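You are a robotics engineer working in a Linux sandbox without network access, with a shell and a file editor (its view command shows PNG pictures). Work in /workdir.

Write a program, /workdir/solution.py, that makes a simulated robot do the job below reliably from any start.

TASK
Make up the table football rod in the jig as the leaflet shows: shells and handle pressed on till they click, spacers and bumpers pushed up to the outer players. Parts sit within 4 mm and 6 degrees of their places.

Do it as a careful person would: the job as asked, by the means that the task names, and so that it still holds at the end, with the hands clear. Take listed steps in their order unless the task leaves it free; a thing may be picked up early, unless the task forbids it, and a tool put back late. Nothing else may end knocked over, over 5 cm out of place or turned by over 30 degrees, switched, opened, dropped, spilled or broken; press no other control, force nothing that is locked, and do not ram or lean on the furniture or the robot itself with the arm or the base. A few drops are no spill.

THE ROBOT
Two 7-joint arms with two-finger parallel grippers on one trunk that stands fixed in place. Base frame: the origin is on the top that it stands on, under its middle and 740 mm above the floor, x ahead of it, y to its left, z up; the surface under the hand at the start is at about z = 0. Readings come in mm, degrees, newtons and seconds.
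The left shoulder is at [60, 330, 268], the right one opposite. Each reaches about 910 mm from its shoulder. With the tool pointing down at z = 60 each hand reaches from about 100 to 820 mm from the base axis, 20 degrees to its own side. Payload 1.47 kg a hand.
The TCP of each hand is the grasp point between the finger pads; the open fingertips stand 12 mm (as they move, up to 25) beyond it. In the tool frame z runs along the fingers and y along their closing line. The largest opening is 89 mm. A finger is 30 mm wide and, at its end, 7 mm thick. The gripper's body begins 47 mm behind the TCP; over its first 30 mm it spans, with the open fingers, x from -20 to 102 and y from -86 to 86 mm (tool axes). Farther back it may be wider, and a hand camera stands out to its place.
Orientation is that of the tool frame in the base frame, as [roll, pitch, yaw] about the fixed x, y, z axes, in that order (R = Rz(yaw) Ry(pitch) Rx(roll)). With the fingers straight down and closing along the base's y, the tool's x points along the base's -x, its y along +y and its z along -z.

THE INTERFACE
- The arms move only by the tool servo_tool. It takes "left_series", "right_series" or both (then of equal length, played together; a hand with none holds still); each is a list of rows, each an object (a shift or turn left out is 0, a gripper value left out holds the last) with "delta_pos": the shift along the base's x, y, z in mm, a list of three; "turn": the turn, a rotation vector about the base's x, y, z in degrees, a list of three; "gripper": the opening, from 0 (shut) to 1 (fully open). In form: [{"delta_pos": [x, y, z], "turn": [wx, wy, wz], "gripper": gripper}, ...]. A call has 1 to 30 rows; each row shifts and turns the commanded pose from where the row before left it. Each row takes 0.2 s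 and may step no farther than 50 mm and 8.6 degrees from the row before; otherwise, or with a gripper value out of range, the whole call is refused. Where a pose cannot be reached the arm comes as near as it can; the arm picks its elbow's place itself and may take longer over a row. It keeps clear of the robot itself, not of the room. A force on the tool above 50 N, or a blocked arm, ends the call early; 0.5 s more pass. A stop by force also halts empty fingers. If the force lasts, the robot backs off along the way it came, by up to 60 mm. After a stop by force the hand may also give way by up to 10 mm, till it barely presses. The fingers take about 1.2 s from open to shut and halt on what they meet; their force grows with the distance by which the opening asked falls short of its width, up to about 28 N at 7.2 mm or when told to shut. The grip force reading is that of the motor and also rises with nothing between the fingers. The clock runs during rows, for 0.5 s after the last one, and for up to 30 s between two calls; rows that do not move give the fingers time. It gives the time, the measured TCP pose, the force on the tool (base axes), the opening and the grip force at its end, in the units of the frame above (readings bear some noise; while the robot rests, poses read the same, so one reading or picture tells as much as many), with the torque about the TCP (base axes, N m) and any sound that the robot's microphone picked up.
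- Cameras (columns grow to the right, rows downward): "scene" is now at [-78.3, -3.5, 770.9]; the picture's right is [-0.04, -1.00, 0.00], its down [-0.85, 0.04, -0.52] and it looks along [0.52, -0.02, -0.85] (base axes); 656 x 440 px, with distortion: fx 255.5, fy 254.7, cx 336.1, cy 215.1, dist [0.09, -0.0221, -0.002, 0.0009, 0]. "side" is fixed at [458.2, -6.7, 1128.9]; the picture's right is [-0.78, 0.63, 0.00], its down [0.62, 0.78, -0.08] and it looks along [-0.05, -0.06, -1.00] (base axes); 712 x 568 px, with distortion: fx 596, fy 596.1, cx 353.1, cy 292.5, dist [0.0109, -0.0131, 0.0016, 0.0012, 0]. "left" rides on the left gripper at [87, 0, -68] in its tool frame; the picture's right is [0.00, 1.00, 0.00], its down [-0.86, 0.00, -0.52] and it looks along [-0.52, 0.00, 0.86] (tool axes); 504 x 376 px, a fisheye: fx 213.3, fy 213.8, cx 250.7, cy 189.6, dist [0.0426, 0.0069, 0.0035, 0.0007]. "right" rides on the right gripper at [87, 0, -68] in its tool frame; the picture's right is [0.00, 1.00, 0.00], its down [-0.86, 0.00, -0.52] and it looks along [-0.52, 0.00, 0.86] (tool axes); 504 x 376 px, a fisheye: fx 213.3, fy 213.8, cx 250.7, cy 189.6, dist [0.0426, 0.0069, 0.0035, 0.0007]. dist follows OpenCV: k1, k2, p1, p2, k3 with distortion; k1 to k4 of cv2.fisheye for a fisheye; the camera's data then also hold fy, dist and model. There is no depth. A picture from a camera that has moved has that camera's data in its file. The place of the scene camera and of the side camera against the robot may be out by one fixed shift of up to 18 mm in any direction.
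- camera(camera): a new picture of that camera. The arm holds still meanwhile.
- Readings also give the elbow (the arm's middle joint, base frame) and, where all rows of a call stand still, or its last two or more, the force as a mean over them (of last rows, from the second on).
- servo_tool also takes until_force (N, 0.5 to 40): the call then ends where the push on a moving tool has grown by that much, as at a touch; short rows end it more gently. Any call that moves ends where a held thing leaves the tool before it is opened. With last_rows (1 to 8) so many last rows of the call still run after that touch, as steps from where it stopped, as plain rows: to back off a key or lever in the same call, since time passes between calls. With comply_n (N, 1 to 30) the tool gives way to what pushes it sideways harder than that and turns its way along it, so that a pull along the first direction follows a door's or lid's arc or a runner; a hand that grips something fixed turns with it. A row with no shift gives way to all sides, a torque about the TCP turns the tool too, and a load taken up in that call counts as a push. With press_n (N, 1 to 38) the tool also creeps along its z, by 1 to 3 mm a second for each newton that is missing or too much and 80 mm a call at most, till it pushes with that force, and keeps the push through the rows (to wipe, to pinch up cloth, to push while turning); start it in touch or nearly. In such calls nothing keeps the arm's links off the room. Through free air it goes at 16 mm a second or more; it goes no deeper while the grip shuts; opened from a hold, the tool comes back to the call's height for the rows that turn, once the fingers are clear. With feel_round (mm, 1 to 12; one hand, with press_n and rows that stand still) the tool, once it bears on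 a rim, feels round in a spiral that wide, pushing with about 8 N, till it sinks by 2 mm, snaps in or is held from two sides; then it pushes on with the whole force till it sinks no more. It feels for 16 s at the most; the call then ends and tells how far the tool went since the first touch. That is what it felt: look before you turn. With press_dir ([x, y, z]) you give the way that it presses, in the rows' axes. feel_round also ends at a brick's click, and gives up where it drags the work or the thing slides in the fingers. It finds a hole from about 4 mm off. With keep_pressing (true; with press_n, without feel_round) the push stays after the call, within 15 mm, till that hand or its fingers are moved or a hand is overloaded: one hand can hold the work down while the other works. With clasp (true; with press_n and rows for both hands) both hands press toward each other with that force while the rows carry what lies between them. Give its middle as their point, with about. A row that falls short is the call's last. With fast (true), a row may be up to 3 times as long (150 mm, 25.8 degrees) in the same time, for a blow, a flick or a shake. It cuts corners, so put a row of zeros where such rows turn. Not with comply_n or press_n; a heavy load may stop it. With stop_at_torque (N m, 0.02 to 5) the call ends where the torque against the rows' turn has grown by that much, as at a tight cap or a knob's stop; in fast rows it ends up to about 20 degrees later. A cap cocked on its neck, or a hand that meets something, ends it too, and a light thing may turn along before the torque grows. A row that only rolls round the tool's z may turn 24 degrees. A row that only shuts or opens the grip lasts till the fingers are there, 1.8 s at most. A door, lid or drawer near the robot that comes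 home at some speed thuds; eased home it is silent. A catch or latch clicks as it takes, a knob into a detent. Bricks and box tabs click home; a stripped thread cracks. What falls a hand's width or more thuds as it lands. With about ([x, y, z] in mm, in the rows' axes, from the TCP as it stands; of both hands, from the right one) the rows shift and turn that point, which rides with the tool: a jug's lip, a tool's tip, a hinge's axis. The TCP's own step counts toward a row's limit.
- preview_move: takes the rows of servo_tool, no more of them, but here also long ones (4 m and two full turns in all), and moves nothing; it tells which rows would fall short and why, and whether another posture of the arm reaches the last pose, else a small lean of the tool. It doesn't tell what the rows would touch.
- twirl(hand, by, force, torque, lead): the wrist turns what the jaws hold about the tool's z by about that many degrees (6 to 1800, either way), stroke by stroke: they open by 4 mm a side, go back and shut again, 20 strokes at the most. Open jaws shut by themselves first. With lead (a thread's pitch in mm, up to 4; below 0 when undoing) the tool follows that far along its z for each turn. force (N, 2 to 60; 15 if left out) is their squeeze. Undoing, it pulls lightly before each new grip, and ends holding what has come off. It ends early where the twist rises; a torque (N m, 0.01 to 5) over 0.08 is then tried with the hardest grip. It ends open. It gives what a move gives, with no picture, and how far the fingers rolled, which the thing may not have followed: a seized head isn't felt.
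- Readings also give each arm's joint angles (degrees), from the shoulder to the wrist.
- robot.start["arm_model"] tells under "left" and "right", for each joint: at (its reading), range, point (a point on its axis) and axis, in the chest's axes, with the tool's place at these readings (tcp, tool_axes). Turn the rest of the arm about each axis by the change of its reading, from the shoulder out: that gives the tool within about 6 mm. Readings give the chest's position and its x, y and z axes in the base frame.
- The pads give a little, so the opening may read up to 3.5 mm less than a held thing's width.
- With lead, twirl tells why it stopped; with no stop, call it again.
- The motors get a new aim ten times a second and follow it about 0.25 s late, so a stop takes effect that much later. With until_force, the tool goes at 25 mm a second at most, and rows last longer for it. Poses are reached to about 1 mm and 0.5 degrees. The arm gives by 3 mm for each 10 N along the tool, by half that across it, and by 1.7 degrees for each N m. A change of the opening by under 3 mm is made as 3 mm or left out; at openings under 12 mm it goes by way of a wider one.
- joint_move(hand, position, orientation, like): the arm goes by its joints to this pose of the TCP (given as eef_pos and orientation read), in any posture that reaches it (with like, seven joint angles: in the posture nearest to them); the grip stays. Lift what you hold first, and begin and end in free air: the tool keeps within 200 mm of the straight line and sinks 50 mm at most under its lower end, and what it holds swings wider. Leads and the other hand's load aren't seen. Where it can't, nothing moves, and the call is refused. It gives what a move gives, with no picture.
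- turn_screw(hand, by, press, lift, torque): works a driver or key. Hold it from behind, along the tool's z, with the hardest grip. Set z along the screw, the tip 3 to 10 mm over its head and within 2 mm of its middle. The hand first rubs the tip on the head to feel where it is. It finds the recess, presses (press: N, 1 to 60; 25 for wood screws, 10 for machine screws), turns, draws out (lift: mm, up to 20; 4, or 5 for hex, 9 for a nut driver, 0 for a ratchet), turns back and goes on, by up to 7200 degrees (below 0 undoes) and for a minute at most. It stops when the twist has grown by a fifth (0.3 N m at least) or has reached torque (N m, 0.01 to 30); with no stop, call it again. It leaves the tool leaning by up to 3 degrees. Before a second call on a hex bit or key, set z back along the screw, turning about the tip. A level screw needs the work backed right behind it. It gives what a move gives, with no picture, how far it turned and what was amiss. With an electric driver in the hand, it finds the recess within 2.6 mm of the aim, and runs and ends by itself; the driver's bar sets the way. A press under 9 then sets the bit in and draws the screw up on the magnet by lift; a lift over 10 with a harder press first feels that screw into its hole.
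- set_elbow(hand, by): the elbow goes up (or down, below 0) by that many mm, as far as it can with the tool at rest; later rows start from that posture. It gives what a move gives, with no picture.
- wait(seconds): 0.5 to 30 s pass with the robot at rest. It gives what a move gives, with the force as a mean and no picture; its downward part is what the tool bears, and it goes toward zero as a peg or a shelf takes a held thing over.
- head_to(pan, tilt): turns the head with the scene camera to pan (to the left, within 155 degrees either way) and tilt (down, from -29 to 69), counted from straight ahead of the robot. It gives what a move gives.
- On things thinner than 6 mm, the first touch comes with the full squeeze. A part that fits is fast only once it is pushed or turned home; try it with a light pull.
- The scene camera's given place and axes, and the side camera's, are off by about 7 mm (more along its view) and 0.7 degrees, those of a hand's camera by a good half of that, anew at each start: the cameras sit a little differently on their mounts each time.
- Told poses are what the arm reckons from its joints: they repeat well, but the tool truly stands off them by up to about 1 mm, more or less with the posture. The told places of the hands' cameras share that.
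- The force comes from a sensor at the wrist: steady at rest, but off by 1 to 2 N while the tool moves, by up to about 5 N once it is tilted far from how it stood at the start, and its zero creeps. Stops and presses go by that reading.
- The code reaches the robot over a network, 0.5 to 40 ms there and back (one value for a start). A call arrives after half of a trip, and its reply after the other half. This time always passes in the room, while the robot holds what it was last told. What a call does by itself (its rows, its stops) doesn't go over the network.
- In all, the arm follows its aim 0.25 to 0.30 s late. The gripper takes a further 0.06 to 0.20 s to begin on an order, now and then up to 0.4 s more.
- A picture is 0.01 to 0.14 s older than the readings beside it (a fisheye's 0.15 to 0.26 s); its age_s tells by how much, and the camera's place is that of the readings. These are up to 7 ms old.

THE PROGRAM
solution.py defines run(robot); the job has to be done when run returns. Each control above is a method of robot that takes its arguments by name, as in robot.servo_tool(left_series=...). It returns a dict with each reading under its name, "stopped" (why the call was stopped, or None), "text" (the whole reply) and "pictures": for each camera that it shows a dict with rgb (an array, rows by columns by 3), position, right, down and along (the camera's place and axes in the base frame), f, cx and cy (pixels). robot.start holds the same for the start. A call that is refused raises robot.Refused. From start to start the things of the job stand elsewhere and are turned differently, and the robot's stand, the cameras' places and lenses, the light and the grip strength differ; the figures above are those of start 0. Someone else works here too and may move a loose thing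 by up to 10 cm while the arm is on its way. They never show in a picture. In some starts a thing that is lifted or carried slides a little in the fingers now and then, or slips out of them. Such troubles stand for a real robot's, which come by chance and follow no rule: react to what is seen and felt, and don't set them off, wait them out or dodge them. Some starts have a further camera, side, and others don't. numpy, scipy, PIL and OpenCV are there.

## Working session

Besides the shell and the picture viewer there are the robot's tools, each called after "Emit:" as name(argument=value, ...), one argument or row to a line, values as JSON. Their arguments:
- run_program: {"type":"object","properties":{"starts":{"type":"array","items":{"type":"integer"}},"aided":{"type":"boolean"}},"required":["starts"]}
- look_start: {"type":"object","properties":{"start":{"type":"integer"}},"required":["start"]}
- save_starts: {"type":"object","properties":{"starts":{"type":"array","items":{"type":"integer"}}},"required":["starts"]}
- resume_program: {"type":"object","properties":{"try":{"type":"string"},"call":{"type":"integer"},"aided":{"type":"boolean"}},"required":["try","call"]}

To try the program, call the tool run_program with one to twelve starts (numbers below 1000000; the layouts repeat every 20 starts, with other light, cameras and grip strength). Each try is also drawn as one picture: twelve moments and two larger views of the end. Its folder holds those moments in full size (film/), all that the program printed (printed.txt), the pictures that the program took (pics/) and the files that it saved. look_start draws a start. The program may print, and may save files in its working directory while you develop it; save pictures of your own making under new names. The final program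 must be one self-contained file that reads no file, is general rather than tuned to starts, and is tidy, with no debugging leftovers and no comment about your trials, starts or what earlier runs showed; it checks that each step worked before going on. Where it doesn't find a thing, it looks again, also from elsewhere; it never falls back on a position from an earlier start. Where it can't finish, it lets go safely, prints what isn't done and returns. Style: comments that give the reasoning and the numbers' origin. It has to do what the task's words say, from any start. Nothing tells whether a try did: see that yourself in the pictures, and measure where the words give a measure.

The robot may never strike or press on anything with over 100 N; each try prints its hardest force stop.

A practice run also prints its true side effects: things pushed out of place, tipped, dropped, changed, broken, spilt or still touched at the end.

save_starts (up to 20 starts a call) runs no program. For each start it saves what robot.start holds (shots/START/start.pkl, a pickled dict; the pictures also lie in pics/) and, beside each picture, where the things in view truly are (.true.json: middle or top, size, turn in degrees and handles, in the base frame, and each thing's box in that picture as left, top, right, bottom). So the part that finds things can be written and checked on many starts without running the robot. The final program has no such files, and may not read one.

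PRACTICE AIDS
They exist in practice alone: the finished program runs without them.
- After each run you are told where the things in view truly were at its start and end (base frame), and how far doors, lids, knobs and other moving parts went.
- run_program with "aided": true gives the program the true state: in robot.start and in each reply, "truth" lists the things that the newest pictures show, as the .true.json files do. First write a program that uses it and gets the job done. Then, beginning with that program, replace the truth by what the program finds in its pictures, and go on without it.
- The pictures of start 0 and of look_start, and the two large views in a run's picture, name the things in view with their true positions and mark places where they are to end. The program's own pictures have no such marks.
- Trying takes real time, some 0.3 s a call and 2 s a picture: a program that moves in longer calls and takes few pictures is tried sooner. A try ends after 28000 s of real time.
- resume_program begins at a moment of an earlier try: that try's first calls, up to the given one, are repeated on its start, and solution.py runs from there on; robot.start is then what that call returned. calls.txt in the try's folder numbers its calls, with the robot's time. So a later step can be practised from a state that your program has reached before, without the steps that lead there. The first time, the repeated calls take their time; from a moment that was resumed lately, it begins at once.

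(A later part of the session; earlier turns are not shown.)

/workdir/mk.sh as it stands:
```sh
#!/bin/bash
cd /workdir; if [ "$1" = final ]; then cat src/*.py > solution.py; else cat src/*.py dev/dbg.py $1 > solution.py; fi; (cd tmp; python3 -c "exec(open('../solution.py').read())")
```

```bash
cd /workdir; cat src/b_shapes.py
```

```text
# ----------------------------------------------------------------------------------- shapes
# The parts' dimensions are measured in rectified close-up pictures and by the jaws' opening.

COLOURS = ["green", "blue", "red", "tan", "brown", "brass", "white", "black"]

Solid = namedtuple("Solid", "colour middle half axis")      # a box, or a cylinder about axis


def span(extent):
    """An extent is (from, to), or one number that stands for as much to either side."""
    return (-extent, extent) if np.isscalar(extent) else extent


def box(colour, x, y, z):
    ends = np.array([span(x), span(y), span(z)], float)
    return Solid(colour, ends.mean(1), abs(ends[:, 1] - ends[:, 0]) / 2, None)


def drum(colour, middle, axis, diameter, length):
    half = np.full(3, diameter / 2)
    half[axis] = length / 2
    return Solid(colour, np.array(middle, float), half, axis)


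def lattice(extents, pitch, most=99):
    """Points about a pitch apart that fill the extents, with at most so many along each."""
    steps = [np.linspace(a, b, min(most, int(np.ceil(abs(b - a) / pitch)) + 1)) for a, b in extents]
    return np.stack(np.meshgrid(*steps, indexing="ij"), -1).reshape(-1, len(extents))


def skin(solids, pitch):
    """Points spread over the solids' surfaces."""
    clouds = []
    for solid in solids:
        points = lattice([span(h) for h in solid.half], pitch)
        points = points[(abs(points) > solid.half - 1e-6).any(1)]
        if solid.axis is not None:
            across = np.arange(3) != solid.axis
            over = np.maximum(1, norm(points[:, across], axis=1) / solid.half[across][0])
            points[:, across] /= over[:, None]
        clouds.append(points + solid.middle)
    return np.vstack(clouds)


def distance(solids, points):
    """How far each point is from the nearest solid; below zero inside it."""
    least = np.full(len(points), np.inf)
    for solid in solids:
        off = abs(points - solid.middle)
        out = off - solid.half
        if solid.axis is not None:
            across = np.arange(3) != solid.axis
            out = np.c_[out[:, solid.axis], norm(off[:, across], axis=1) - solid.half[across][0]]
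        least = np.minimum(least, norm(np.maximum(out, 0), axis=1) + np.minimum(out.max(1), 0))
    return least


def cast(solids, eye, rays):
    """For each ray, the index of the first solid that it meets (-1 for none) and how far."""
    depths = []
    rays = np.where(abs(rays) < 1e-9, 1e-9, rays)
    for solid in solids:
        start = eye - solid.middle
        a, b = (-solid.half - start) / rays, (solid.half - start) / rays
        enter, leave = np.minimum(a, b).max(-1), np.maximum(a, b).min(-1)
        if solid.axis is not None:
            across = np.arange(3) != solid.axis
            s, r = start[across], rays[..., across]
            square = (r * r).sum(-1)
            nearest = -(r @ s) / square
            chord = nearest ** 2 - (s @ s - solid.half[across][0] ** 2) / square
            chord = np.sqrt(np.maximum(chord, 0))
            enter, leave = np.maximum(enter, nearest - chord), np.minimum(leave, nearest + chord)
        depths.append(np.where((enter < leave) & (enter > 0), enter, np.inf))
    depth = np.min(depths, 0)
    return np.where(np.isfinite(depth), np.argmin(depths, 0), -1), depth


def outline(solid, eye):
    """Points, about 2 mm apart, on a solid's edges and silhouette, and the lines' directions."""
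    axes, lines, points, directions = np.eye(3), [], [], []
    if solid.axis is None:
        for i, s, t in product(range(3), (-1, 1), (-1, 1)):
            lines.append((i, (s * axes[i - 1] + t * axes[i - 2]) * solid.half))
    else:
        i, radius = solid.axis, solid.half[solid.axis - 1]
        to_eye = (eye - solid.middle) * (1 - axes[i])
        cosine = min(1, radius / (norm(to_eye) + 1e-9))
        aside = np.cross(axes[i], unit(to_eye)) * np.sqrt(1 - cosine ** 2)
        a = np.linspace(0, 2 * np.pi, int(np.pi * radius), endpoint=False)[:, None]
        spokes = np.cos(a) * axes[i - 1] + np.sin(a) * axes[i - 2]
        for s in (-1, 1):
            lines.append((i, radius * (cosine * unit(to_eye) + s * aside)))
            points.append(radius * spokes + s * solid.half[i] * axes[i])
            directions.append(np.cross(axes[i], spokes))
    for i, offset in lines:
        along = lattice([span(max(0, solid.half[i] - 1.5))], 2, 20)     # corners are rounded
        points.append(offset + along * axes[i])
        directions.append(np.tile(axes[i], (len(along), 1)))
    return np.vstack(points) + solid.middle, np.vstack(directions)


def patch(colour, x, y, z, mirrored=False, pitch=5):
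    """A level rectangle where a colour is to be seen or, with 'no ' before its name, not."""
    points = lattice([span(x), span(y), (z, z)], pitch, 6)
    return colour, np.vstack([points, points * [1, -1, 1]]) if mirrored else points


class Model:
    """A kind of thing: its solids, and the patches of colour by which it is found."""

    def __init__(self, name, solids, patches=()):
        self.name, self.solids = name, solids
        corners = [s.middle + side * s.half for s in solids for side in (-1, 1)]
        self.half = np.ptp(corners, axis=0) / 2
        self.middle = np.min(corners, axis=0) + self.half
        self.paint = np.array([COLOURS.index(s.colour) if s.colour else -1 for s in solids])
        if patches:
            self.probes = np.vstack([points for _, points in patches])
            counts = [len(points) for _, points in patches]
            self.colour = np.repeat([COLOURS.index(c.split()[-1]) for c, _ in patches], counts)
            self.absent = np.repeat([c.startswith("no ") for c, _ in patches], counts)
            self.weight = np.repeat(1 / np.array(counts), counts) / len(counts)

    @cached_property
    def skin(self):
        return skin(self.solids, 6)

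    @cached_property
    def facets(self):
        """Points of the coloured outer surface, with their normals and colours."""
        points = skin([s for s in self.solids if s.colour], 2 + self.half[0] ** 0.25)
        points = points[distance(self.solids, points) > -0.1]
        slopes = np.transpose([distance(self.solids, points + e) - distance(self.solids, points - e)
                               for e in np.eye(3) / 2])
        outer = norm(slopes, axis=1) > 0.4          # not where two solids abut
        owner = np.argmin([distance([s], points) for s in self.solids], 0)
        return points[outer], unit(slopes[outer]), self.paint[owner[outer]]


Thing = namedtuple("Thing", "model pose")

# A shell's x runs from foot to head; z = 0 is its underside as it goes into the jig.
SHELL_THICK = 14
SHELL_BODY = [box("black", (-56.2, -44), 11.7, (0, 13.7)),
              box("white", (-23, -2.8), 12.9, (0, 13.6))]
SHELL_LOOK = [
    patch("blue", (0, 12), 12, 14), patch("blue", (28, 31), 12, 14),
    patch("white", (-20, -6), 9, 14), patch("blue", (-39, -27), 5, 12),
    patch("tan", (39, 52), 6, 14), patch("black", (-54, -47), 8, 14),
    patch("no blue", (-40, 30), (22, 22), 7, True)]
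BACK = Model("back shell", SHELL_BODY + [
    box("blue", (-44, -23), 8, (4, 13.7)), box("blue", (-2.8, 8), 15.7, (0, 13.6)),
    box("blue", (8, 22), 15.7, (0, 7.5)), box("blue", (22, 33), 15.7, (0, 14)),
    drum("tan", [45.5, 0, 7.3], 2, 23, 12.5), drum("white", [45.5, 0, 16], 2, 5.4, 4),
    drum("white", [-13, 0, 16.3], 2, 5.4, 4.6)], SHELL_LOOK)
FRONT = Model("front shell", SHELL_BODY + [
    box("blue", (-44, -23), 7.8, (0, 10)), box("blue", (-2.8, 33), 15.7, (0, 13.6)),
    drum("tan", [45.7, 0, 6], 2, 23, 10.8), drum("tan", [45.6, 0, 12.7], 2, 18, 2.6),
    box("white", (16.5, 24.2), 13.8, (13.6, 14.4))], SHELL_LOOK)

# The rod's x runs toward its short end, from midway between the collars.
ROD_SHORT, ROD_LONG = 235, 300
ROD = Model("rod", [
    drum(None, [(ROD_SHORT - ROD_LONG) / 2, 0, 0], 0, 14, ROD_SHORT + ROD_LONG),
    drum("brass", [-21.6, 0, 0], 0, 21.2, 6.4), drum("brass", [21.6, 0, 0], 0, 21.2, 6.4)], [
    patch("brass", (-23, -21), 7, 6), patch("brass", (21, 23), 7, 6),
    patch("no brass", (-12, 12), 5, 4),
    patch("no brass", (-23, 23), (15, 15), 0, True),
    patch("white", (35, 225), 2, 4), patch("white", (-290, -35), 2, 4),
    patch("no green", (130, 228), 3, 0), patch("no green", (-293, -195), 3, 0),
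    patch("green", (180, 240), (13, 13), 0, True), patch("green", (-305, -200), (13, 13), 0, True)])


def sleeve(name, colour, *sections):
    """A part that goes on the rod, as (from, to, diameter) along x, the way it is pushed on."""
    h, r = sections[-1][1], max(d for _, _, d in sections) / 2
    return Model(name, [drum(colour, (a + b) / 2 * X, 0, d, b - a) for a, b, d in sections], [
        patch(colour, h - 2.5, (0.6 * r, 0.75 * r), 0.6 * r),
        patch(colour, h - 2.5, (-0.75 * r, -0.6 * r), 0.6 * r),
        patch(colour, h - 2.5, 0.3 * r, r), patch("no " + colour, h, (r + 3, r + 5), 0, True),
        patch("no " + colour, (h + 4.5, h + 7.5), (8, r - 2), 0.5 * r, True),
        patch("no " + colour, (-h - 7.5, -h - 4.5), (8, r - 2), 0.5 * r, True)])


SPACER = sleeve("spacer", "white", (-5.5, 5.5, 25))
BUMPER = sleeve("bumper", "black", (-12.2, 12.2, 29.2))
HANDLE = sleeve("handle", "red", (-47.1, -42, 26), (-42, 2.3, 33.4), (2.3, 47.1, 31.2))
LENGTH = {SPACER: 12, BUMPER: 26, HANDLE: 95}       # with the rounded edges, which pictures miss
SHELLS, RINGS, SLEEVES = (BACK, FRONT), (SPACER, BUMPER), (SPACER, BUMPER, HANDLE)


def akin(model):
    return SHELLS if model in SHELLS else (model,)


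def circle(middle, axis, radius):
    return np.array([middle + carry(turn(a * axis), radius * Y) for a in range(0, 360, 30)])


# These look nearly the same when turned over, but for one spot: the pin on the head is greyer
# than what is round it, the stripe lighter, the bore darker. The weights on the log ratios of red,
# green and blue make each spot read 2.5 to 3. The pin mirrors the room, so only part of it is grey.
Mark = namedtuple("Mark", "spot surround facing weights turned_over")
SHELL_OVER = shift(SHELL_THICK * Z) @ turn(180 * X)
MARKS = {
    BACK: Mark(circle([45.5, 0, 17], Z, 2.2), circle([45.5, 0, 14], Z, 7.5), Z, [-7, 0, 7],
               SHELL_OVER),
    FRONT: Mark([[20.4, 0, 14]], circle([20.4, 0, 14], Z, 9.5), Z, [2, 0, 0], SHELL_OVER),
    HANDLE: Mark([[47, 0, 0]], circle([47, 0, 0], X, 9.5), X, [-2.5, 0, 0], turn(180 * Z))}

# The jig's x points away from the robot, from the middle of the middle nest.
NESTS = (-150, 0, 150)
NEST_FLOOR, NEST_WALL = 24, 32
ROD_SEAT = flat(15, 0, NEST_FLOOR + SHELL_THICK, 90)
PLAYER_SIDE = 150 + 16                  # the outer players' outer faces
SCREWS = np.array([[x, y, 13.2] for x in (-55, 55) for y in (-75, 75)])
JIG = Model("jig", [box(None, 70, 175, (0, 12))] + [
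    box(None, 66, (n - 20.5, n + 20.5), (12, NEST_FLOOR)) for n in NESTS] + [
    box(None, (end * x, end * 66), (n + a, n + b), (12, NEST_WALL))
    for n, end in product(NESTS, (-1, 1))
    for x, a, b in ((36, -20.5, -12.5), (58, -12.5, 12.5), (36, 12.5, 20.5))], [
    patch("tan", 62, (30, 120), 12, True, 25), patch("brown", 60, 15, 26, False, 15),
    patch("brown", 60, (135, 165), 26, True, 15), patch("green", 60, (182, 186), 10, True, 25),
    patch("no tan", (78, 80), 160, 12), patch("green", (-80, -78), 160, 12)])

# The things that are only to be kept clear of have their length along y, like the jig.
GROOVE_FLOOR, ROD_ON_REST = 10, 30
BATTEN = Model("batten", [box(None, 22, 190, (0, 12))], [
    patch("brown", (13, 19), (55, 185), 12, True), patch("brown", (-19, -13), (55, 185), 12, True),
    patch("green", (27, 27), (20, 185), 8, True), patch("green", (-27, -27), (20, 185), 8, True),
    patch("green", 16, (196, 200), 8, True), patch("no white", 3, (60, 90), 12, True)])
REST = Model("rod rest", [box(None, 20, 150, (0, 11)), box(None, 20, (128, 150), (0, 31)),
                          box(None, 20, (-150, -128), (0, 31))], [
    patch("brown", (13, 17), (20, 146), 10, True), patch("brown", (-17, -13), (20, 146), 10, True),
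    patch("green", (25, 25), (20, 146), 6, True), patch("green", (-25, -25), (20, 146), 6, True),
    patch("green", 17, (158, 175), 10, True)])
# The leaflet is an A3 sheet that leans back by 28 degrees from its foot, which is at x = 0.
LEAFLET_RISE = np.tan(np.radians(62))
LEAFLET = Model("leaflet", [
    box(None, (z / LEAFLET_RISE, 193), 210, (z, z + 12)) for z in range(0, 264, 12)], [
    patch("white", (3, 3), (20, 200), 3 * LEAFLET_RISE, True),
    patch("no white", (-8, -4), (20, 200), 0, True),
    patch("white", (25, 25), (20, 200), 25 * LEAFLET_RISE, True),
    patch("white", (12, 12), (195, 205), 12 * LEAFLET_RISE, True),
    patch("green", (12, 12), (217, 227), 12 * LEAFLET_RISE, True)])

# The jig is screwed down, so the top's edges, and the walls behind two of them, are in its frame.
TOP = [box(None, (-325, 522), (-672, 595), 1000)]
WALLS = Model("walls", [box(None, (522, 700), 850, (0, 900)),
                        box(None, 700, (-850, -672), (0, 900))])

# The robot's own feet: the camera pole with its plate, and the two arms' columns with the room
# that preview_move insists on round them.
STAND = Model("stand", [
    drum(None, [60, y, height / 2], 2, diameter, height) for y in (-330, 330)
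    for diameter, height in ((170, 90), (148, 320))] + [
    drum(None, [0, 0, 40], 2, 92, 80), box(None, (-40, 68), 27, (80, 104)),
    box(None, 20, 20, (0, 700))])
```

```bash
cd /workdir && cat src/c_vision.py
```

```text
# ------------------------------------------------------------------------------------- hand
# Sizes beyond those in the robot's description are measured in the cameras' pictures of the hands.

FULLY_OPEN = 89
FINGER_HALF = 15
# The hand camera in the tool frame, as its pictures' data give it.
CAMERA = shift([86.6, 0, -67.9]) @ turn([-24.39, -24.39, 87.55])


def tip_length(opening):
    """How far the fingertips stand beyond the TCP (measured by touching the table)."""
    return np.interp(opening, [0, 16, 32, 45, 60, 89], [24.5, 25.2, 25, 23.5, 21, 12.5])


def fingers(opening):
    """The fingers in the tool frame: 7 mm thick over the last 10 mm, 14 mm above."""
    gap, tip = opening / 2, tip_length(opening)
    return [box(None, FINGER_HALF + wider, (s * gap, s * (gap + thick)), (tip - a, tip - b))
            for s in (-1, 1) for wider, thick, a, b in ((0, 7, 0, 10), (1, 14, 10, 45))]


def palm(opening):
    """The knuckles and the palm in the tool frame."""
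    gap, tip = opening / 2, tip_length(opening)
    return [box(None, 22, 56, (-80, -46)), box(None, 36, 54, (-175, -80))] + [
        box(None, 12, (s * gap, s * (gap + out)), (tip - a, tip - b))
        for s in (-1, 1) for out, a, b in ((26, 45, 58), (52 - opening / 9, 58, 90))]


HAND_FITTINGS = [box(None, (76, 110), 16, (-100, -62)), box(None, (36, 76), 8, (-125, -88)),
                 box(None, (-60, -30), 18, (-122, -78))]        # camera, its bracket, plug


# ----------------------------------------------------------------------------------- seeing

def ramp(value, zero, one):
    return np.clip((value - zero) / (one - zero), 0, 1)


def sample(image, uv):
    uv = uv.astype(np.float32)
    return cv2.remap(image, uv[..., 0], uv[..., 1], cv2.INTER_LINEAR)


class View:
    """A hand camera's picture: its geometry, and how much each pixel is of each colour."""

    def __init__(self, picture, tool, opening, mount):
        self.tool, self.opening = tool, opening
        self.focal = np.array([picture["f"], picture["fy"]])
        self.centre = np.array([picture["cx"], picture["cy"]])
        self.lens = np.r_[np.array(picture["dist"])[::-1], 1]
        self.balance(picture["rgb"].astype(np.float32) + 4)
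        self.set_mount(mount)
        self.clear = np.pad(np.ones_like(self.rgb[1:-1, 1:-1, 0]), 1)
        self.mask(fingers(opening) + palm(opening), tool)

    def balance(self, rgb):
        """Take out the colour cast, by scaling the green top to red 0.82, green 1, blue 0.72."""
        r, g, b = cv2.GaussianBlur(rgb, (0, 0), 1).transpose(2, 0, 1)
        self.top = (g * g > 1.3 * r * b) & (g > 0.98 * r) & (g > b) & (g > 25)
        seen = np.median(rgb[self.top], 0) if self.top.sum() > 500 else np.array([84, 102, 74])
        self.rgb = rgb * np.float32([0.82, 1, 0.72] / seen)

    @cached_property
    def tone(self):
        """The picture less its grain; the root lets edges in the shade count, too."""
        return np.sqrt(cv2.GaussianBlur(self.rgb, (0, 0), 0.6))

    @cached_property
    def colours(self):
        """The bounds on hue, saturation and value enclose each material's pixels, lit or shaded.

        The top is the reference for the local brightness. Half precision saves memory.
        """
        smooth = cv2.GaussianBlur(self.rgb, (0, 0), 0.6)
        hue, sat, value = cv2.cvtColor(smooth, cv2.COLOR_RGB2HSV).transpose(2, 0, 1)

        def spread(image):
            return cv2.blur(cv2.blur(image.astype(np.float32), (101, 101)), (101, 101)) + 0.02

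        def about(middle, width):
            return ramp(abs(wrap(hue - middle)), width + 6, width)

        value = value * spread(self.top) / spread(self.top * value)
        warm = about(26, 22)
        return np.stack([
            about(99, 28) * ramp(sat, 0.1, 0.17),
            about(222, 22) * ramp(sat, 0.3, 0.45),
            about(0, 9) * ramp(sat, 0.42, 0.55),
            warm * ramp(sat, 0.2, 0.3) * ramp(value, 0.9, 1.3),
            warm * ramp(sat, 0.12, 0.2) * ramp(value, 1.5, 1.15),
            about(40, 8) * ramp(sat, 0.42, 0.6),
            ramp(sat, 0.24, 0.15) * ramp(value, 0.6, 1.1),
            ramp(sat, 0.5, 0.3) * ramp(value, 0.55, 0.3)], -1).astype(np.float16)

    @cached_property
    def shaded(self):
        """The colours as they count on a part's sides, too, where tan looks brown."""
        shaded = self.colours.copy()
        shaded[..., COLOURS.index("tan")] += 0.4 * shaded[..., COLOURS.index("brown")]
        return shaded

    def set_mount(self, mount):
        """The mount's error is a shift and a turn in the camera's own axes."""
        self.camera = self.tool @ CAMERA @ shift(mount[:3]) @ turn(mount[3:])
        self.eye = place(self.camera)

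    def mask(self, solids, pose):
        """Leave out the pixels that show solids at a pose, and the rim round the fisheye."""
        rows, columns = self.clear.shape
        uv = np.stack(np.meshgrid(np.arange(0.5, columns, 2), np.arange(0.5, rows, 2)), -1)
        hit, _ = cast(solids, carry(inv(pose), self.eye), self.rays(uv) @ pose[:3, :3])
        clear = (hit < 0) & (norm(uv - self.centre, axis=-1) < 0.49 * columns)
        self.clear *= cv2.resize(clear.astype(np.float32), (columns, rows))
        self.well_clear = cv2.erode(self.clear, np.ones((9, 9)))

    def project(self, points):
        q = (points - self.eye) @ self.camera[:3, :3]
        aside = np.hypot(q[..., 0], q[..., 1]) + 1e-9
        theta = np.arctan2(aside, q[..., 2])
        scale = theta * np.polyval(self.lens, theta ** 2) / aside
        return q[..., :2] * scale[..., None] * self.focal + self.centre

    def pixels(self, points):
        limit = np.array(self.clear.shape[::-1]) - 1
        return np.moveaxis(np.clip(np.rint(self.project(points)), 0, limit).astype(int), -1, 0)

    def rays(self, uv):
        m = (uv - self.centre) / self.focal
        theta = bent = norm(m, axis=-1, keepdims=True) + 1e-9
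        for _ in range(8):
            theta = bent / np.polyval(self.lens, theta ** 2)
        return np.concatenate([m / bent * np.sin(theta), np.cos(theta)], -1) @ self.camera[:3, :3].T


def colours_at(views, points):
    """How much each point is of each colour. Steep views count most: less hides from them."""
    total = np.full(points.shape[:-1] + (len(COLOURS),), 0.3e-6, np.float32)
    weights = np.full(points.shape[:-1], 1e-6, np.float32)
    for view in views:
        u, v = view.pixels(points)
        weight = view.well_clear[v, u] * unit(view.eye - points)[..., 2].astype(np.float32) ** 12
        total += weight[..., None] * view.colours[v, u]
        weights += weight
    return total / weights[..., None]


def likeness(model, views, poses):
    """For each pose, the share (0 to 1) of the model's patches that look as they should."""
    seen = colours_at(views, np.array([carry(pose, model.probes) for pose in poses]))
    seen = seen[:, np.arange(len(model.probes)), model.colour]
    return np.where(model.absent, 1 - seen, seen) @ model.weight


def coverage(model, views, poses):
    """For each pose, the model's area in the views that has its colour, and its whole area."""
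    points, normals, paint = model.facets
    poses = np.array(poses)
    axes = poses[:, :3, :3].transpose(0, 2, 1)
    points, normals = points @ axes + poses[:, None, :3, 3], normals @ axes
    right = whole = 1e-6
    for view in views:
        u, v = view.pixels(points)
        area = np.maximum(0, (normals * unit(view.eye - points)).sum(-1)) * view.clear[v, u]
        right, whole = right + (area * view.shaded[v, u, paint]).sum(1), whole + area.sum(1)
    return right, whole


def gain(model, views, poses):
    """How well each pose explains the views; unlike likeness, for a thing that is any way up.

    Area of the wrong colour counts against a pose, but less, as something may be hiding it.
    """
    right, whole = coverage(model, views, poses)
    return right - 0.4 * whole


def presence(thing, views):
    """The share of a thing's coloured surface that the views bear out; 1 if it is out of sight."""
    right, whole = coverage(thing.model, views, [thing.pose])
    return right[0] / whole[0]


def polish(score, pose, scatter, rounds=8):
    """The best pose nearby and its score, by narrowing a cloud of poses onto its best members."""
    noise = np.random.default_rng(0).normal(size=(rounds, 64, 6))
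    mean, scatter = np.zeros(6), np.array(scatter, float)
    for draws in noise:
        trials = mean + scatter * draws
        elite = trials[np.argsort(-score([nudged(pose, t) for t in trials]))[:12]]
        mean, scatter = elite.mean(0), 0.4 * scatter + 0.6 * elite.std(0)
    return nudged(pose, mean), score([nudged(pose, mean)])[0]


def shell_kind(pose, views):
    """A front shell has a white stripe where a back shell has its groove."""
    _, stripe = patch("white", (20, 22), 10, SHELL_THICK)
    white = colours_at(views, carry(pose, stripe))[:, COLOURS.index("white")]
    return FRONT if white.mean() > 0.3 else BACK


class Survey:
    """Pictures of the whole top, searched for a model by sliding its patches over a plan view."""

    CELL = 2.5
    AREA = ((-40, 760), (-860, 860))        # what the arms can reach, and a rim

    def __init__(self, views):
        self.views, self.plans = views, {}
        axes = [np.arange(a, b, self.CELL) for a, b in self.AREA]
        self.ground = np.stack(np.meshgrid(*axes, [0], indexing="ij"), -1)[:, :, 0]

    def distance(self, solids, pose):
        """How far each cell is from solids, at the height of their origin."""
        points = carry(inv(pose), self.ground + (pose[2, 3] + 1) * Z)
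        return distance(solids, points.reshape(-1, 3)).reshape(points.shape[:2])

    def find(self, model, z, yaws, most, where=True):
        """Up to so many poses, their origins at height z in given cells, and their likeness."""
        level = 14 if z + model.probes[:, 2].mean() < 20 else 30
        if level not in self.plans:
            self.plans[level] = np.moveaxis(colours_at(self.views, self.ground + level * Z), -1, 0)
        rim = int(norm(model.probes[:, :2], axis=1).max() / self.CELL) + 1
        plan = np.pad(self.plans[level], ((0, 0), (rim, rim), (rim, rim)), constant_values=0.3)
        rows, columns = self.ground.shape[:2]
        # A patch that must not have its colour counts against a cell where it has.
        weights = np.float32(np.where(model.absent, -model.weight, model.weight))
        peak, peak_yaw = np.full((rows, columns), -1.0), np.zeros((rows, columns))
        for yaw in yaws:
            cells = np.rint(carry(turn(yaw * Z), model.probes) / self.CELL).astype(int) + rim
            score = np.zeros((rows, columns), np.float32)
            for (i, j, _), colour, weight in zip(cells, model.colour, weights):
                score += weight * plan[colour, i:i + rows, j:j + columns]
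            peak_yaw[score > peak] = yaw
            peak = np.maximum(peak, score)
        peak, found = np.where(where, peak, -1), []
        while len(found) < most + 2 and peak.max() > 0:
            cell = np.unravel_index(peak.argmax(), peak.shape)
            pose = shift(self.ground[cell] + z * Z) @ turn(peak_yaw[cell] * Z)
            found.append(polish(partial(likeness, model, self.views), pose,
                                [3, 3, 0, 0, 0, (yaws[1] - yaws[0]) / 2]))
            peak[self.distance(model.solids, pose) < 12] = -1
        return sorted(found, key=lambda hit: -hit[1])[:most]


def find_edges(model, pose, view, reach):
    """Match the model's visible colour borders to the picture, within `reach` pixels.

    Returns the model's points, the pixels found, the borders' normals and a weight for each.
    """
    eye = carry(inv(pose), view.eye)
    colour = np.r_[model.paint, -1]
    lines = [outline(solid, eye) for solid in model.solids]
    owner = np.repeat(np.arange(len(lines)), [len(points) for points, _ in lines])
    points, directions = (np.vstack(column) for column in zip(*lines))
    uv = view.project(carry(pose, points))
    normal = unit(view.project(carry(pose, points + 0.3 * directions)) - uv)[:, ::-1] * [1, -1]
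    (behind, depth_behind), (ahead, depth_ahead) = (
        cast(model.solids, eye, view.rays(uv + s * normal) @ pose[:3, :3]) for s in (-0.4, 0.4))
    swap = ahead == owner
    normal[swap] *= -1
    keep = ((swap | (behind == owner)) & (colour[behind] != colour[ahead]) & (colour[owner] >= 0)
            & (abs(np.where(swap, depth_ahead, depth_behind) - norm(points - eye, axis=1)) < 6))
    for s in (-2.5, 2.5):
        keep &= sample(view.clear, (uv + s * normal)[None])[0] > 0.9
    points, uv, normal, own = points[keep], uv[keep], normal[keep], colour[owner[keep]]
    if not len(points):
        return points, uv, normal, np.zeros(0)

    # The border is the steepest step that has the solid's colour inside it and another outside.
    offsets = np.arange(-reach - 2, reach + 2.1, 0.25)
    across = uv[:, None] + offsets[:, None] * normal[:, None]
    tone, share = sample(view.tone, across), np.zeros(across.shape[:2])
    for c in set(own):
        share[own == c] = sample(view.colours[..., c].astype(np.float32), across[own == c])
    step = norm(tone[:, 11:-5] - tone[:, 5:-11], axis=-1)
    fitting = share[:, :-16] * (1 - share[:, 16:])
    offsets = offsets[8:-8]
    at = (step * (0.1 + ramp(fitting, 0, 0.4)) * (1 - 0.4 * (offsets / reach) ** 2)).argmax(1)
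    each = np.arange(len(points))
    weight = ramp(fitting[each, at], 0.05, 0.3) * ramp(step[each, at], 0.03, 0.1)
    return points, uv + offsets[at, None] * normal, normal, weight * (abs(offsets[at]) < reach)


def refine(misses, x, trust):
    """Gauss-Newton steps that shrink the misses. Each number in x is expected within 1 of 0."""
    for _ in range(5):
        miss, steps = misses(x), np.eye(len(x))
        slope = np.array([misses(x + 0.01 * e) - miss for e in steps]) / 0.01
        weighted = slope * trust(miss)
        x = x - np.linalg.solve(weighted @ slope.T + steps, weighted @ miss + x)
    return x


def fit(model, pose, views, doubt, reaches=(8, 5, 3, 3)):
    """Fit a model's edges. `doubt` is how far each shift and turn, in its own axes, may be off.

    Returns the pose and the share of the edges that were then found where they belong.
    """
    def misses(x):
        at = nudged(pose, x * doubt)
        return np.concatenate([((view.project(carry(at, points)) - uv) * normal).sum(1)
                               for view, (points, uv, normal, _) in zip(views, edges)])

    x = np.zeros(6)
    for reach in reaches:
        edges = [find_edges(model, nudged(pose, x * doubt), view, reach) for view in views]
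        weight = np.concatenate([e[3] for e in edges])
        if weight.sum() < 6:
            return pose, 0.0
        x = refine(misses, x, lambda miss: weight / (1 + (4 * miss / reach) ** 2))
    return nudged(pose, x * doubt), np.mean((weight > 0.3) & (abs(misses(x)) < 1.6))


def heart(model, about, views, known):
    """The point near `about`, outside the known things, where all views show the model's colour."""
    steps = np.arange(-84, 85, 3)
    grid = np.stack(np.meshgrid(about[0] + steps, about[1] + steps, np.arange(2, 70, 3.0)), -1)
    points, shares = grid.reshape(-1, 3), []
    for view in views:
        u, v = view.pixels(points)
        seen = view.colours[v, u, model.colour[0]].astype(np.float32)
        shares.append(np.where(view.well_clear[v, u], seen, 0.6))
    share = np.prod(shares, 0) * (np.max(shares, 0) > 0.6)
    for other, pose in known:
        live = np.flatnonzero(share)
        share[live] *= distance(other.solids, carry(inv(pose), points[live])) > 4
    return points[gaussian_filter(share.reshape(grid.shape[:3]), 2.5, mode="constant").argmax()]


def marked(mark, pose, views):
    """Above zero if the views that face a mark's place show the mark, below zero if they don't."""
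    points, n, evidence = carry(pose, np.vstack([mark.spot, mark.surround])), len(mark.spot), 0
    for view in views:
        u, v = view.pixels(points)
        light = np.log(sample(view.rgb, view.project(points)[None])[0] + 0.01) @ mark.weights
        facing = unit(view.eye - points[0]) @ pose[:3, :3] @ mark.facing * view.clear[v, u].min()
        shown = ramp(light[:n].max() - np.median(light[n:]), 0, 2)
        evidence += max(0, facing - 0.1) * (shown - 0.5)
    return evidence


def locate(part, view):
    """Where exactly a part lies; None unless it still is about where it was seen."""
    model, pose = part
    # It has kept its height, and a groove or a rest keeps a round part's heading.
    doubt = np.array([[5, 5, 0.3], [0.3, 0.3, 0.4 if model in RINGS or model is ROD else 4]])
    doubt = (doubt @ pose[:3, :3] ** 2).ravel()
    scatter = 0.8 * doubt * (doubt > 1)
    starts = [polish(partial(gain, model, [view]), pose, scatter)[0]]
    if pose[2, 2] > 0.95:
        pose, score = polish(partial(likeness, model, [view]), pose, scatter)
        if score < 0.6 or (model in SHELLS and shell_kind(pose, [view]) is not model):
            return None
    pose, share = max((fit(model, start, [view], doubt) for start in starts + [pose]),
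                      key=lambda hit: hit[1])
    # One view shows few of a part's edges well. Beyond 15 mm or degrees the hold needs replanning.
    turned_over = model in MARKS and marked(MARKS[model], pose, [view]) < -0.25
    return pose if share > 0.3 and near(pose, part.pose, 15, 15) and not turned_over else None


def make_out(model, guess, views, known):
    """The part, any way up, that lies near a guess among known things; None if none fits.

    A shell comes out as the other kind if it shows that kind's mark.
    """
    def reading(kind, pose, doubt):
        pose, share = fit(kind, pose, views, doubt, (10, 6, 4, 3, 3))
        evidence = 3 * marked(MARKS[kind], pose, views) if kind in MARKS else 0
        # When in doubt: the kind that is sought, and a shell has seldom turned over.
        likely = 0.3 * (kind is model) + 0.5 * (kind in SHELLS and pose[2, 2] > 0.7)
        return share + evidence + likely, share, Thing(kind, pose)

    def consider(pose, doubt, odds=1):
        twins = [pose, pose @ MARKS[model].turned_over] if model in MARKS else [pose]
        _, share, part = best(reading(kind, twin, doubt) for kind in akin(model) for twin in twins)
        # No part can reach into the top or into a known thing, nor be the same as one.
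        core = carry(part.pose, model.facets[0] - 2 * model.facets[1])
        sunk = np.mean(np.min([distance(m.solids, carry(inv(p), core)) for m, p in known]
                              + [core[:, 2]], 0) < 0)
        if share > 0.45 and presence(part, views) > 0.5 and sunk < 0.1:
            found.append((odds * share * score([part.pose])[0], part))

    # Start from the guess and from each way up that the part can lie, at its best heading.
    found, starts, score = [], [guess], partial(gain, model, views)
    if model is not ROD:
        ways_up = [turn(roll * X) @ shift([-15, 0, -7]) for roll in range(0, 360, 90)]
        at = heart(model, place(guess), views, known)
        for way_up in ways_up if model in SHELLS else [np.eye(4), turn(90 * Y)]:
            poses = [flat(*at, yaw) @ way_up for yaw in range(0, 360, 10)]
            starts.append(poses[score(poses).argmax()])
    scatter = np.array([1, 1, 1, 3 * (model in SHELLS), *[15 / model.half[0] ** 0.5] * 2])
    for pose in starts:
        for size in (6, 2.5):
            pose, _ = polish(score, pose, size * scatter)
        consider(pose, 2 * scatter)
    if found and model in RINGS:    # a ring's outline tells little of its tilt: favour lying still
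        x, y, _ = place(best(found)[1].pose)
        consider(shift([x, y, LENGTH[model] / 2]) @ turn(90 * Y), [0, 2, 2, 0, 0, 0], 1.5)
        for yaw in range(0, 180, 20):
            consider(flat(x, y, model.half[2], yaw), [2, 2, 0, 0, 0, 10], 1.5)
    return best(found)[1] if found else None


def find_screw(view, at, reach):
    """The pixel of the screw head, a grey 8 mm disc on the orange board, near a point; or None."""
    cell, half = 0.25, 6.5
    steps = np.arange(-reach - half, reach + half + cell / 2, cell)
    grid = np.stack(np.meshgrid(steps, steps, [0], indexing="ij"), -1)[:, :, 0]
    uv = view.project(at + grid)
    rgb, clear = sample(view.rgb, uv), sample(view.clear, uv)
    n, middle = int(half / cell), len(steps) // 2
    disc = norm(grid[middle - n:middle + n + 1, middle - n:middle + n + 1], axis=-1) < 4
    grey = np.clip((rgb[..., 2] + 0.04) / (rgb[..., 0] + 0.04), 0, 0.9)
    match = cv2.matchTemplate(grey, cv2.GaussianBlur(np.float32(disc), (0, 0), 2),
                              cv2.TM_CCOEFF_NORMED)
    match[cv2.erode(clear, np.ones((2 * n + 1, 2 * n + 1)))[n:-n, n:-n] < 0.9] = 0
    i, j = np.unravel_index(match.argmax(), match.shape)
    return uv[i + n, j + n] if match[i, j] > 0.78 else None


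def calibrate(views, jig):
    """The camera's mount and the jig's pose that make all views agree on the jig's screws."""
    # The mount may be off by as much as its specification says; then the jig's x, y, z and yaw.
    doubt = np.array([4, 4, 5, 0.5, 0.5, 0.5, 20, 20, 0, 5])

    def screws(x):
        for view in views:
            view.set_mount((x * doubt)[:6])
        return carry(jig @ flat(*(x * doubt)[6:]), SCREWS)

    def misses(x):
        at = screws(x)
        return np.concatenate([(view.project(at[i]) - uv) / noise for view, i, uv, noise in seen])

    x = np.zeros(10)
    for reach in (18, 4):       # mm: what the mount's error can add up to, then what is left of it
        # A screw's pixel is good to about 0.25, the hand's place to about 0.3 mm.
        seen = [(view, i, find_screw(view, screw, reach),
                 np.hypot(0.25, 0.3 * view.focal[0] / norm(view.eye - screw)))
                for i, screw in enumerate(screws(x)) for view in views]
        seen = [s for s in seen if s[2] is not None]
        if len(seen) < 12:
            raise Trouble("too few of the jig's screws are to be seen")
        for scale in (30, 8, 2):
            x = refine(misses, x, lambda miss: 1 / (1 + (miss / scale) ** 2))
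    if np.median(abs(misses(x))) > 1.5:
        raise Trouble("the views of the jig's screws do not agree")
    return (x * doubt)[:6], jig @ flat(*(x * doubt)[6:])
```

```bash
cd /workdir && ./mk.sh final && cp solution.py tmp/final_048.py; wc -l solution.py; grep -nE "pickle|open\(|truth|_p\(" solution.py; awk 'length>100' solution.py | wc -l; python3 -m pyflakes solution.py 2>&1 | head; du -sh runs
```

```text
2177 solution.py
0
python3.13: No module named pyflakes
9.5G	runs
```

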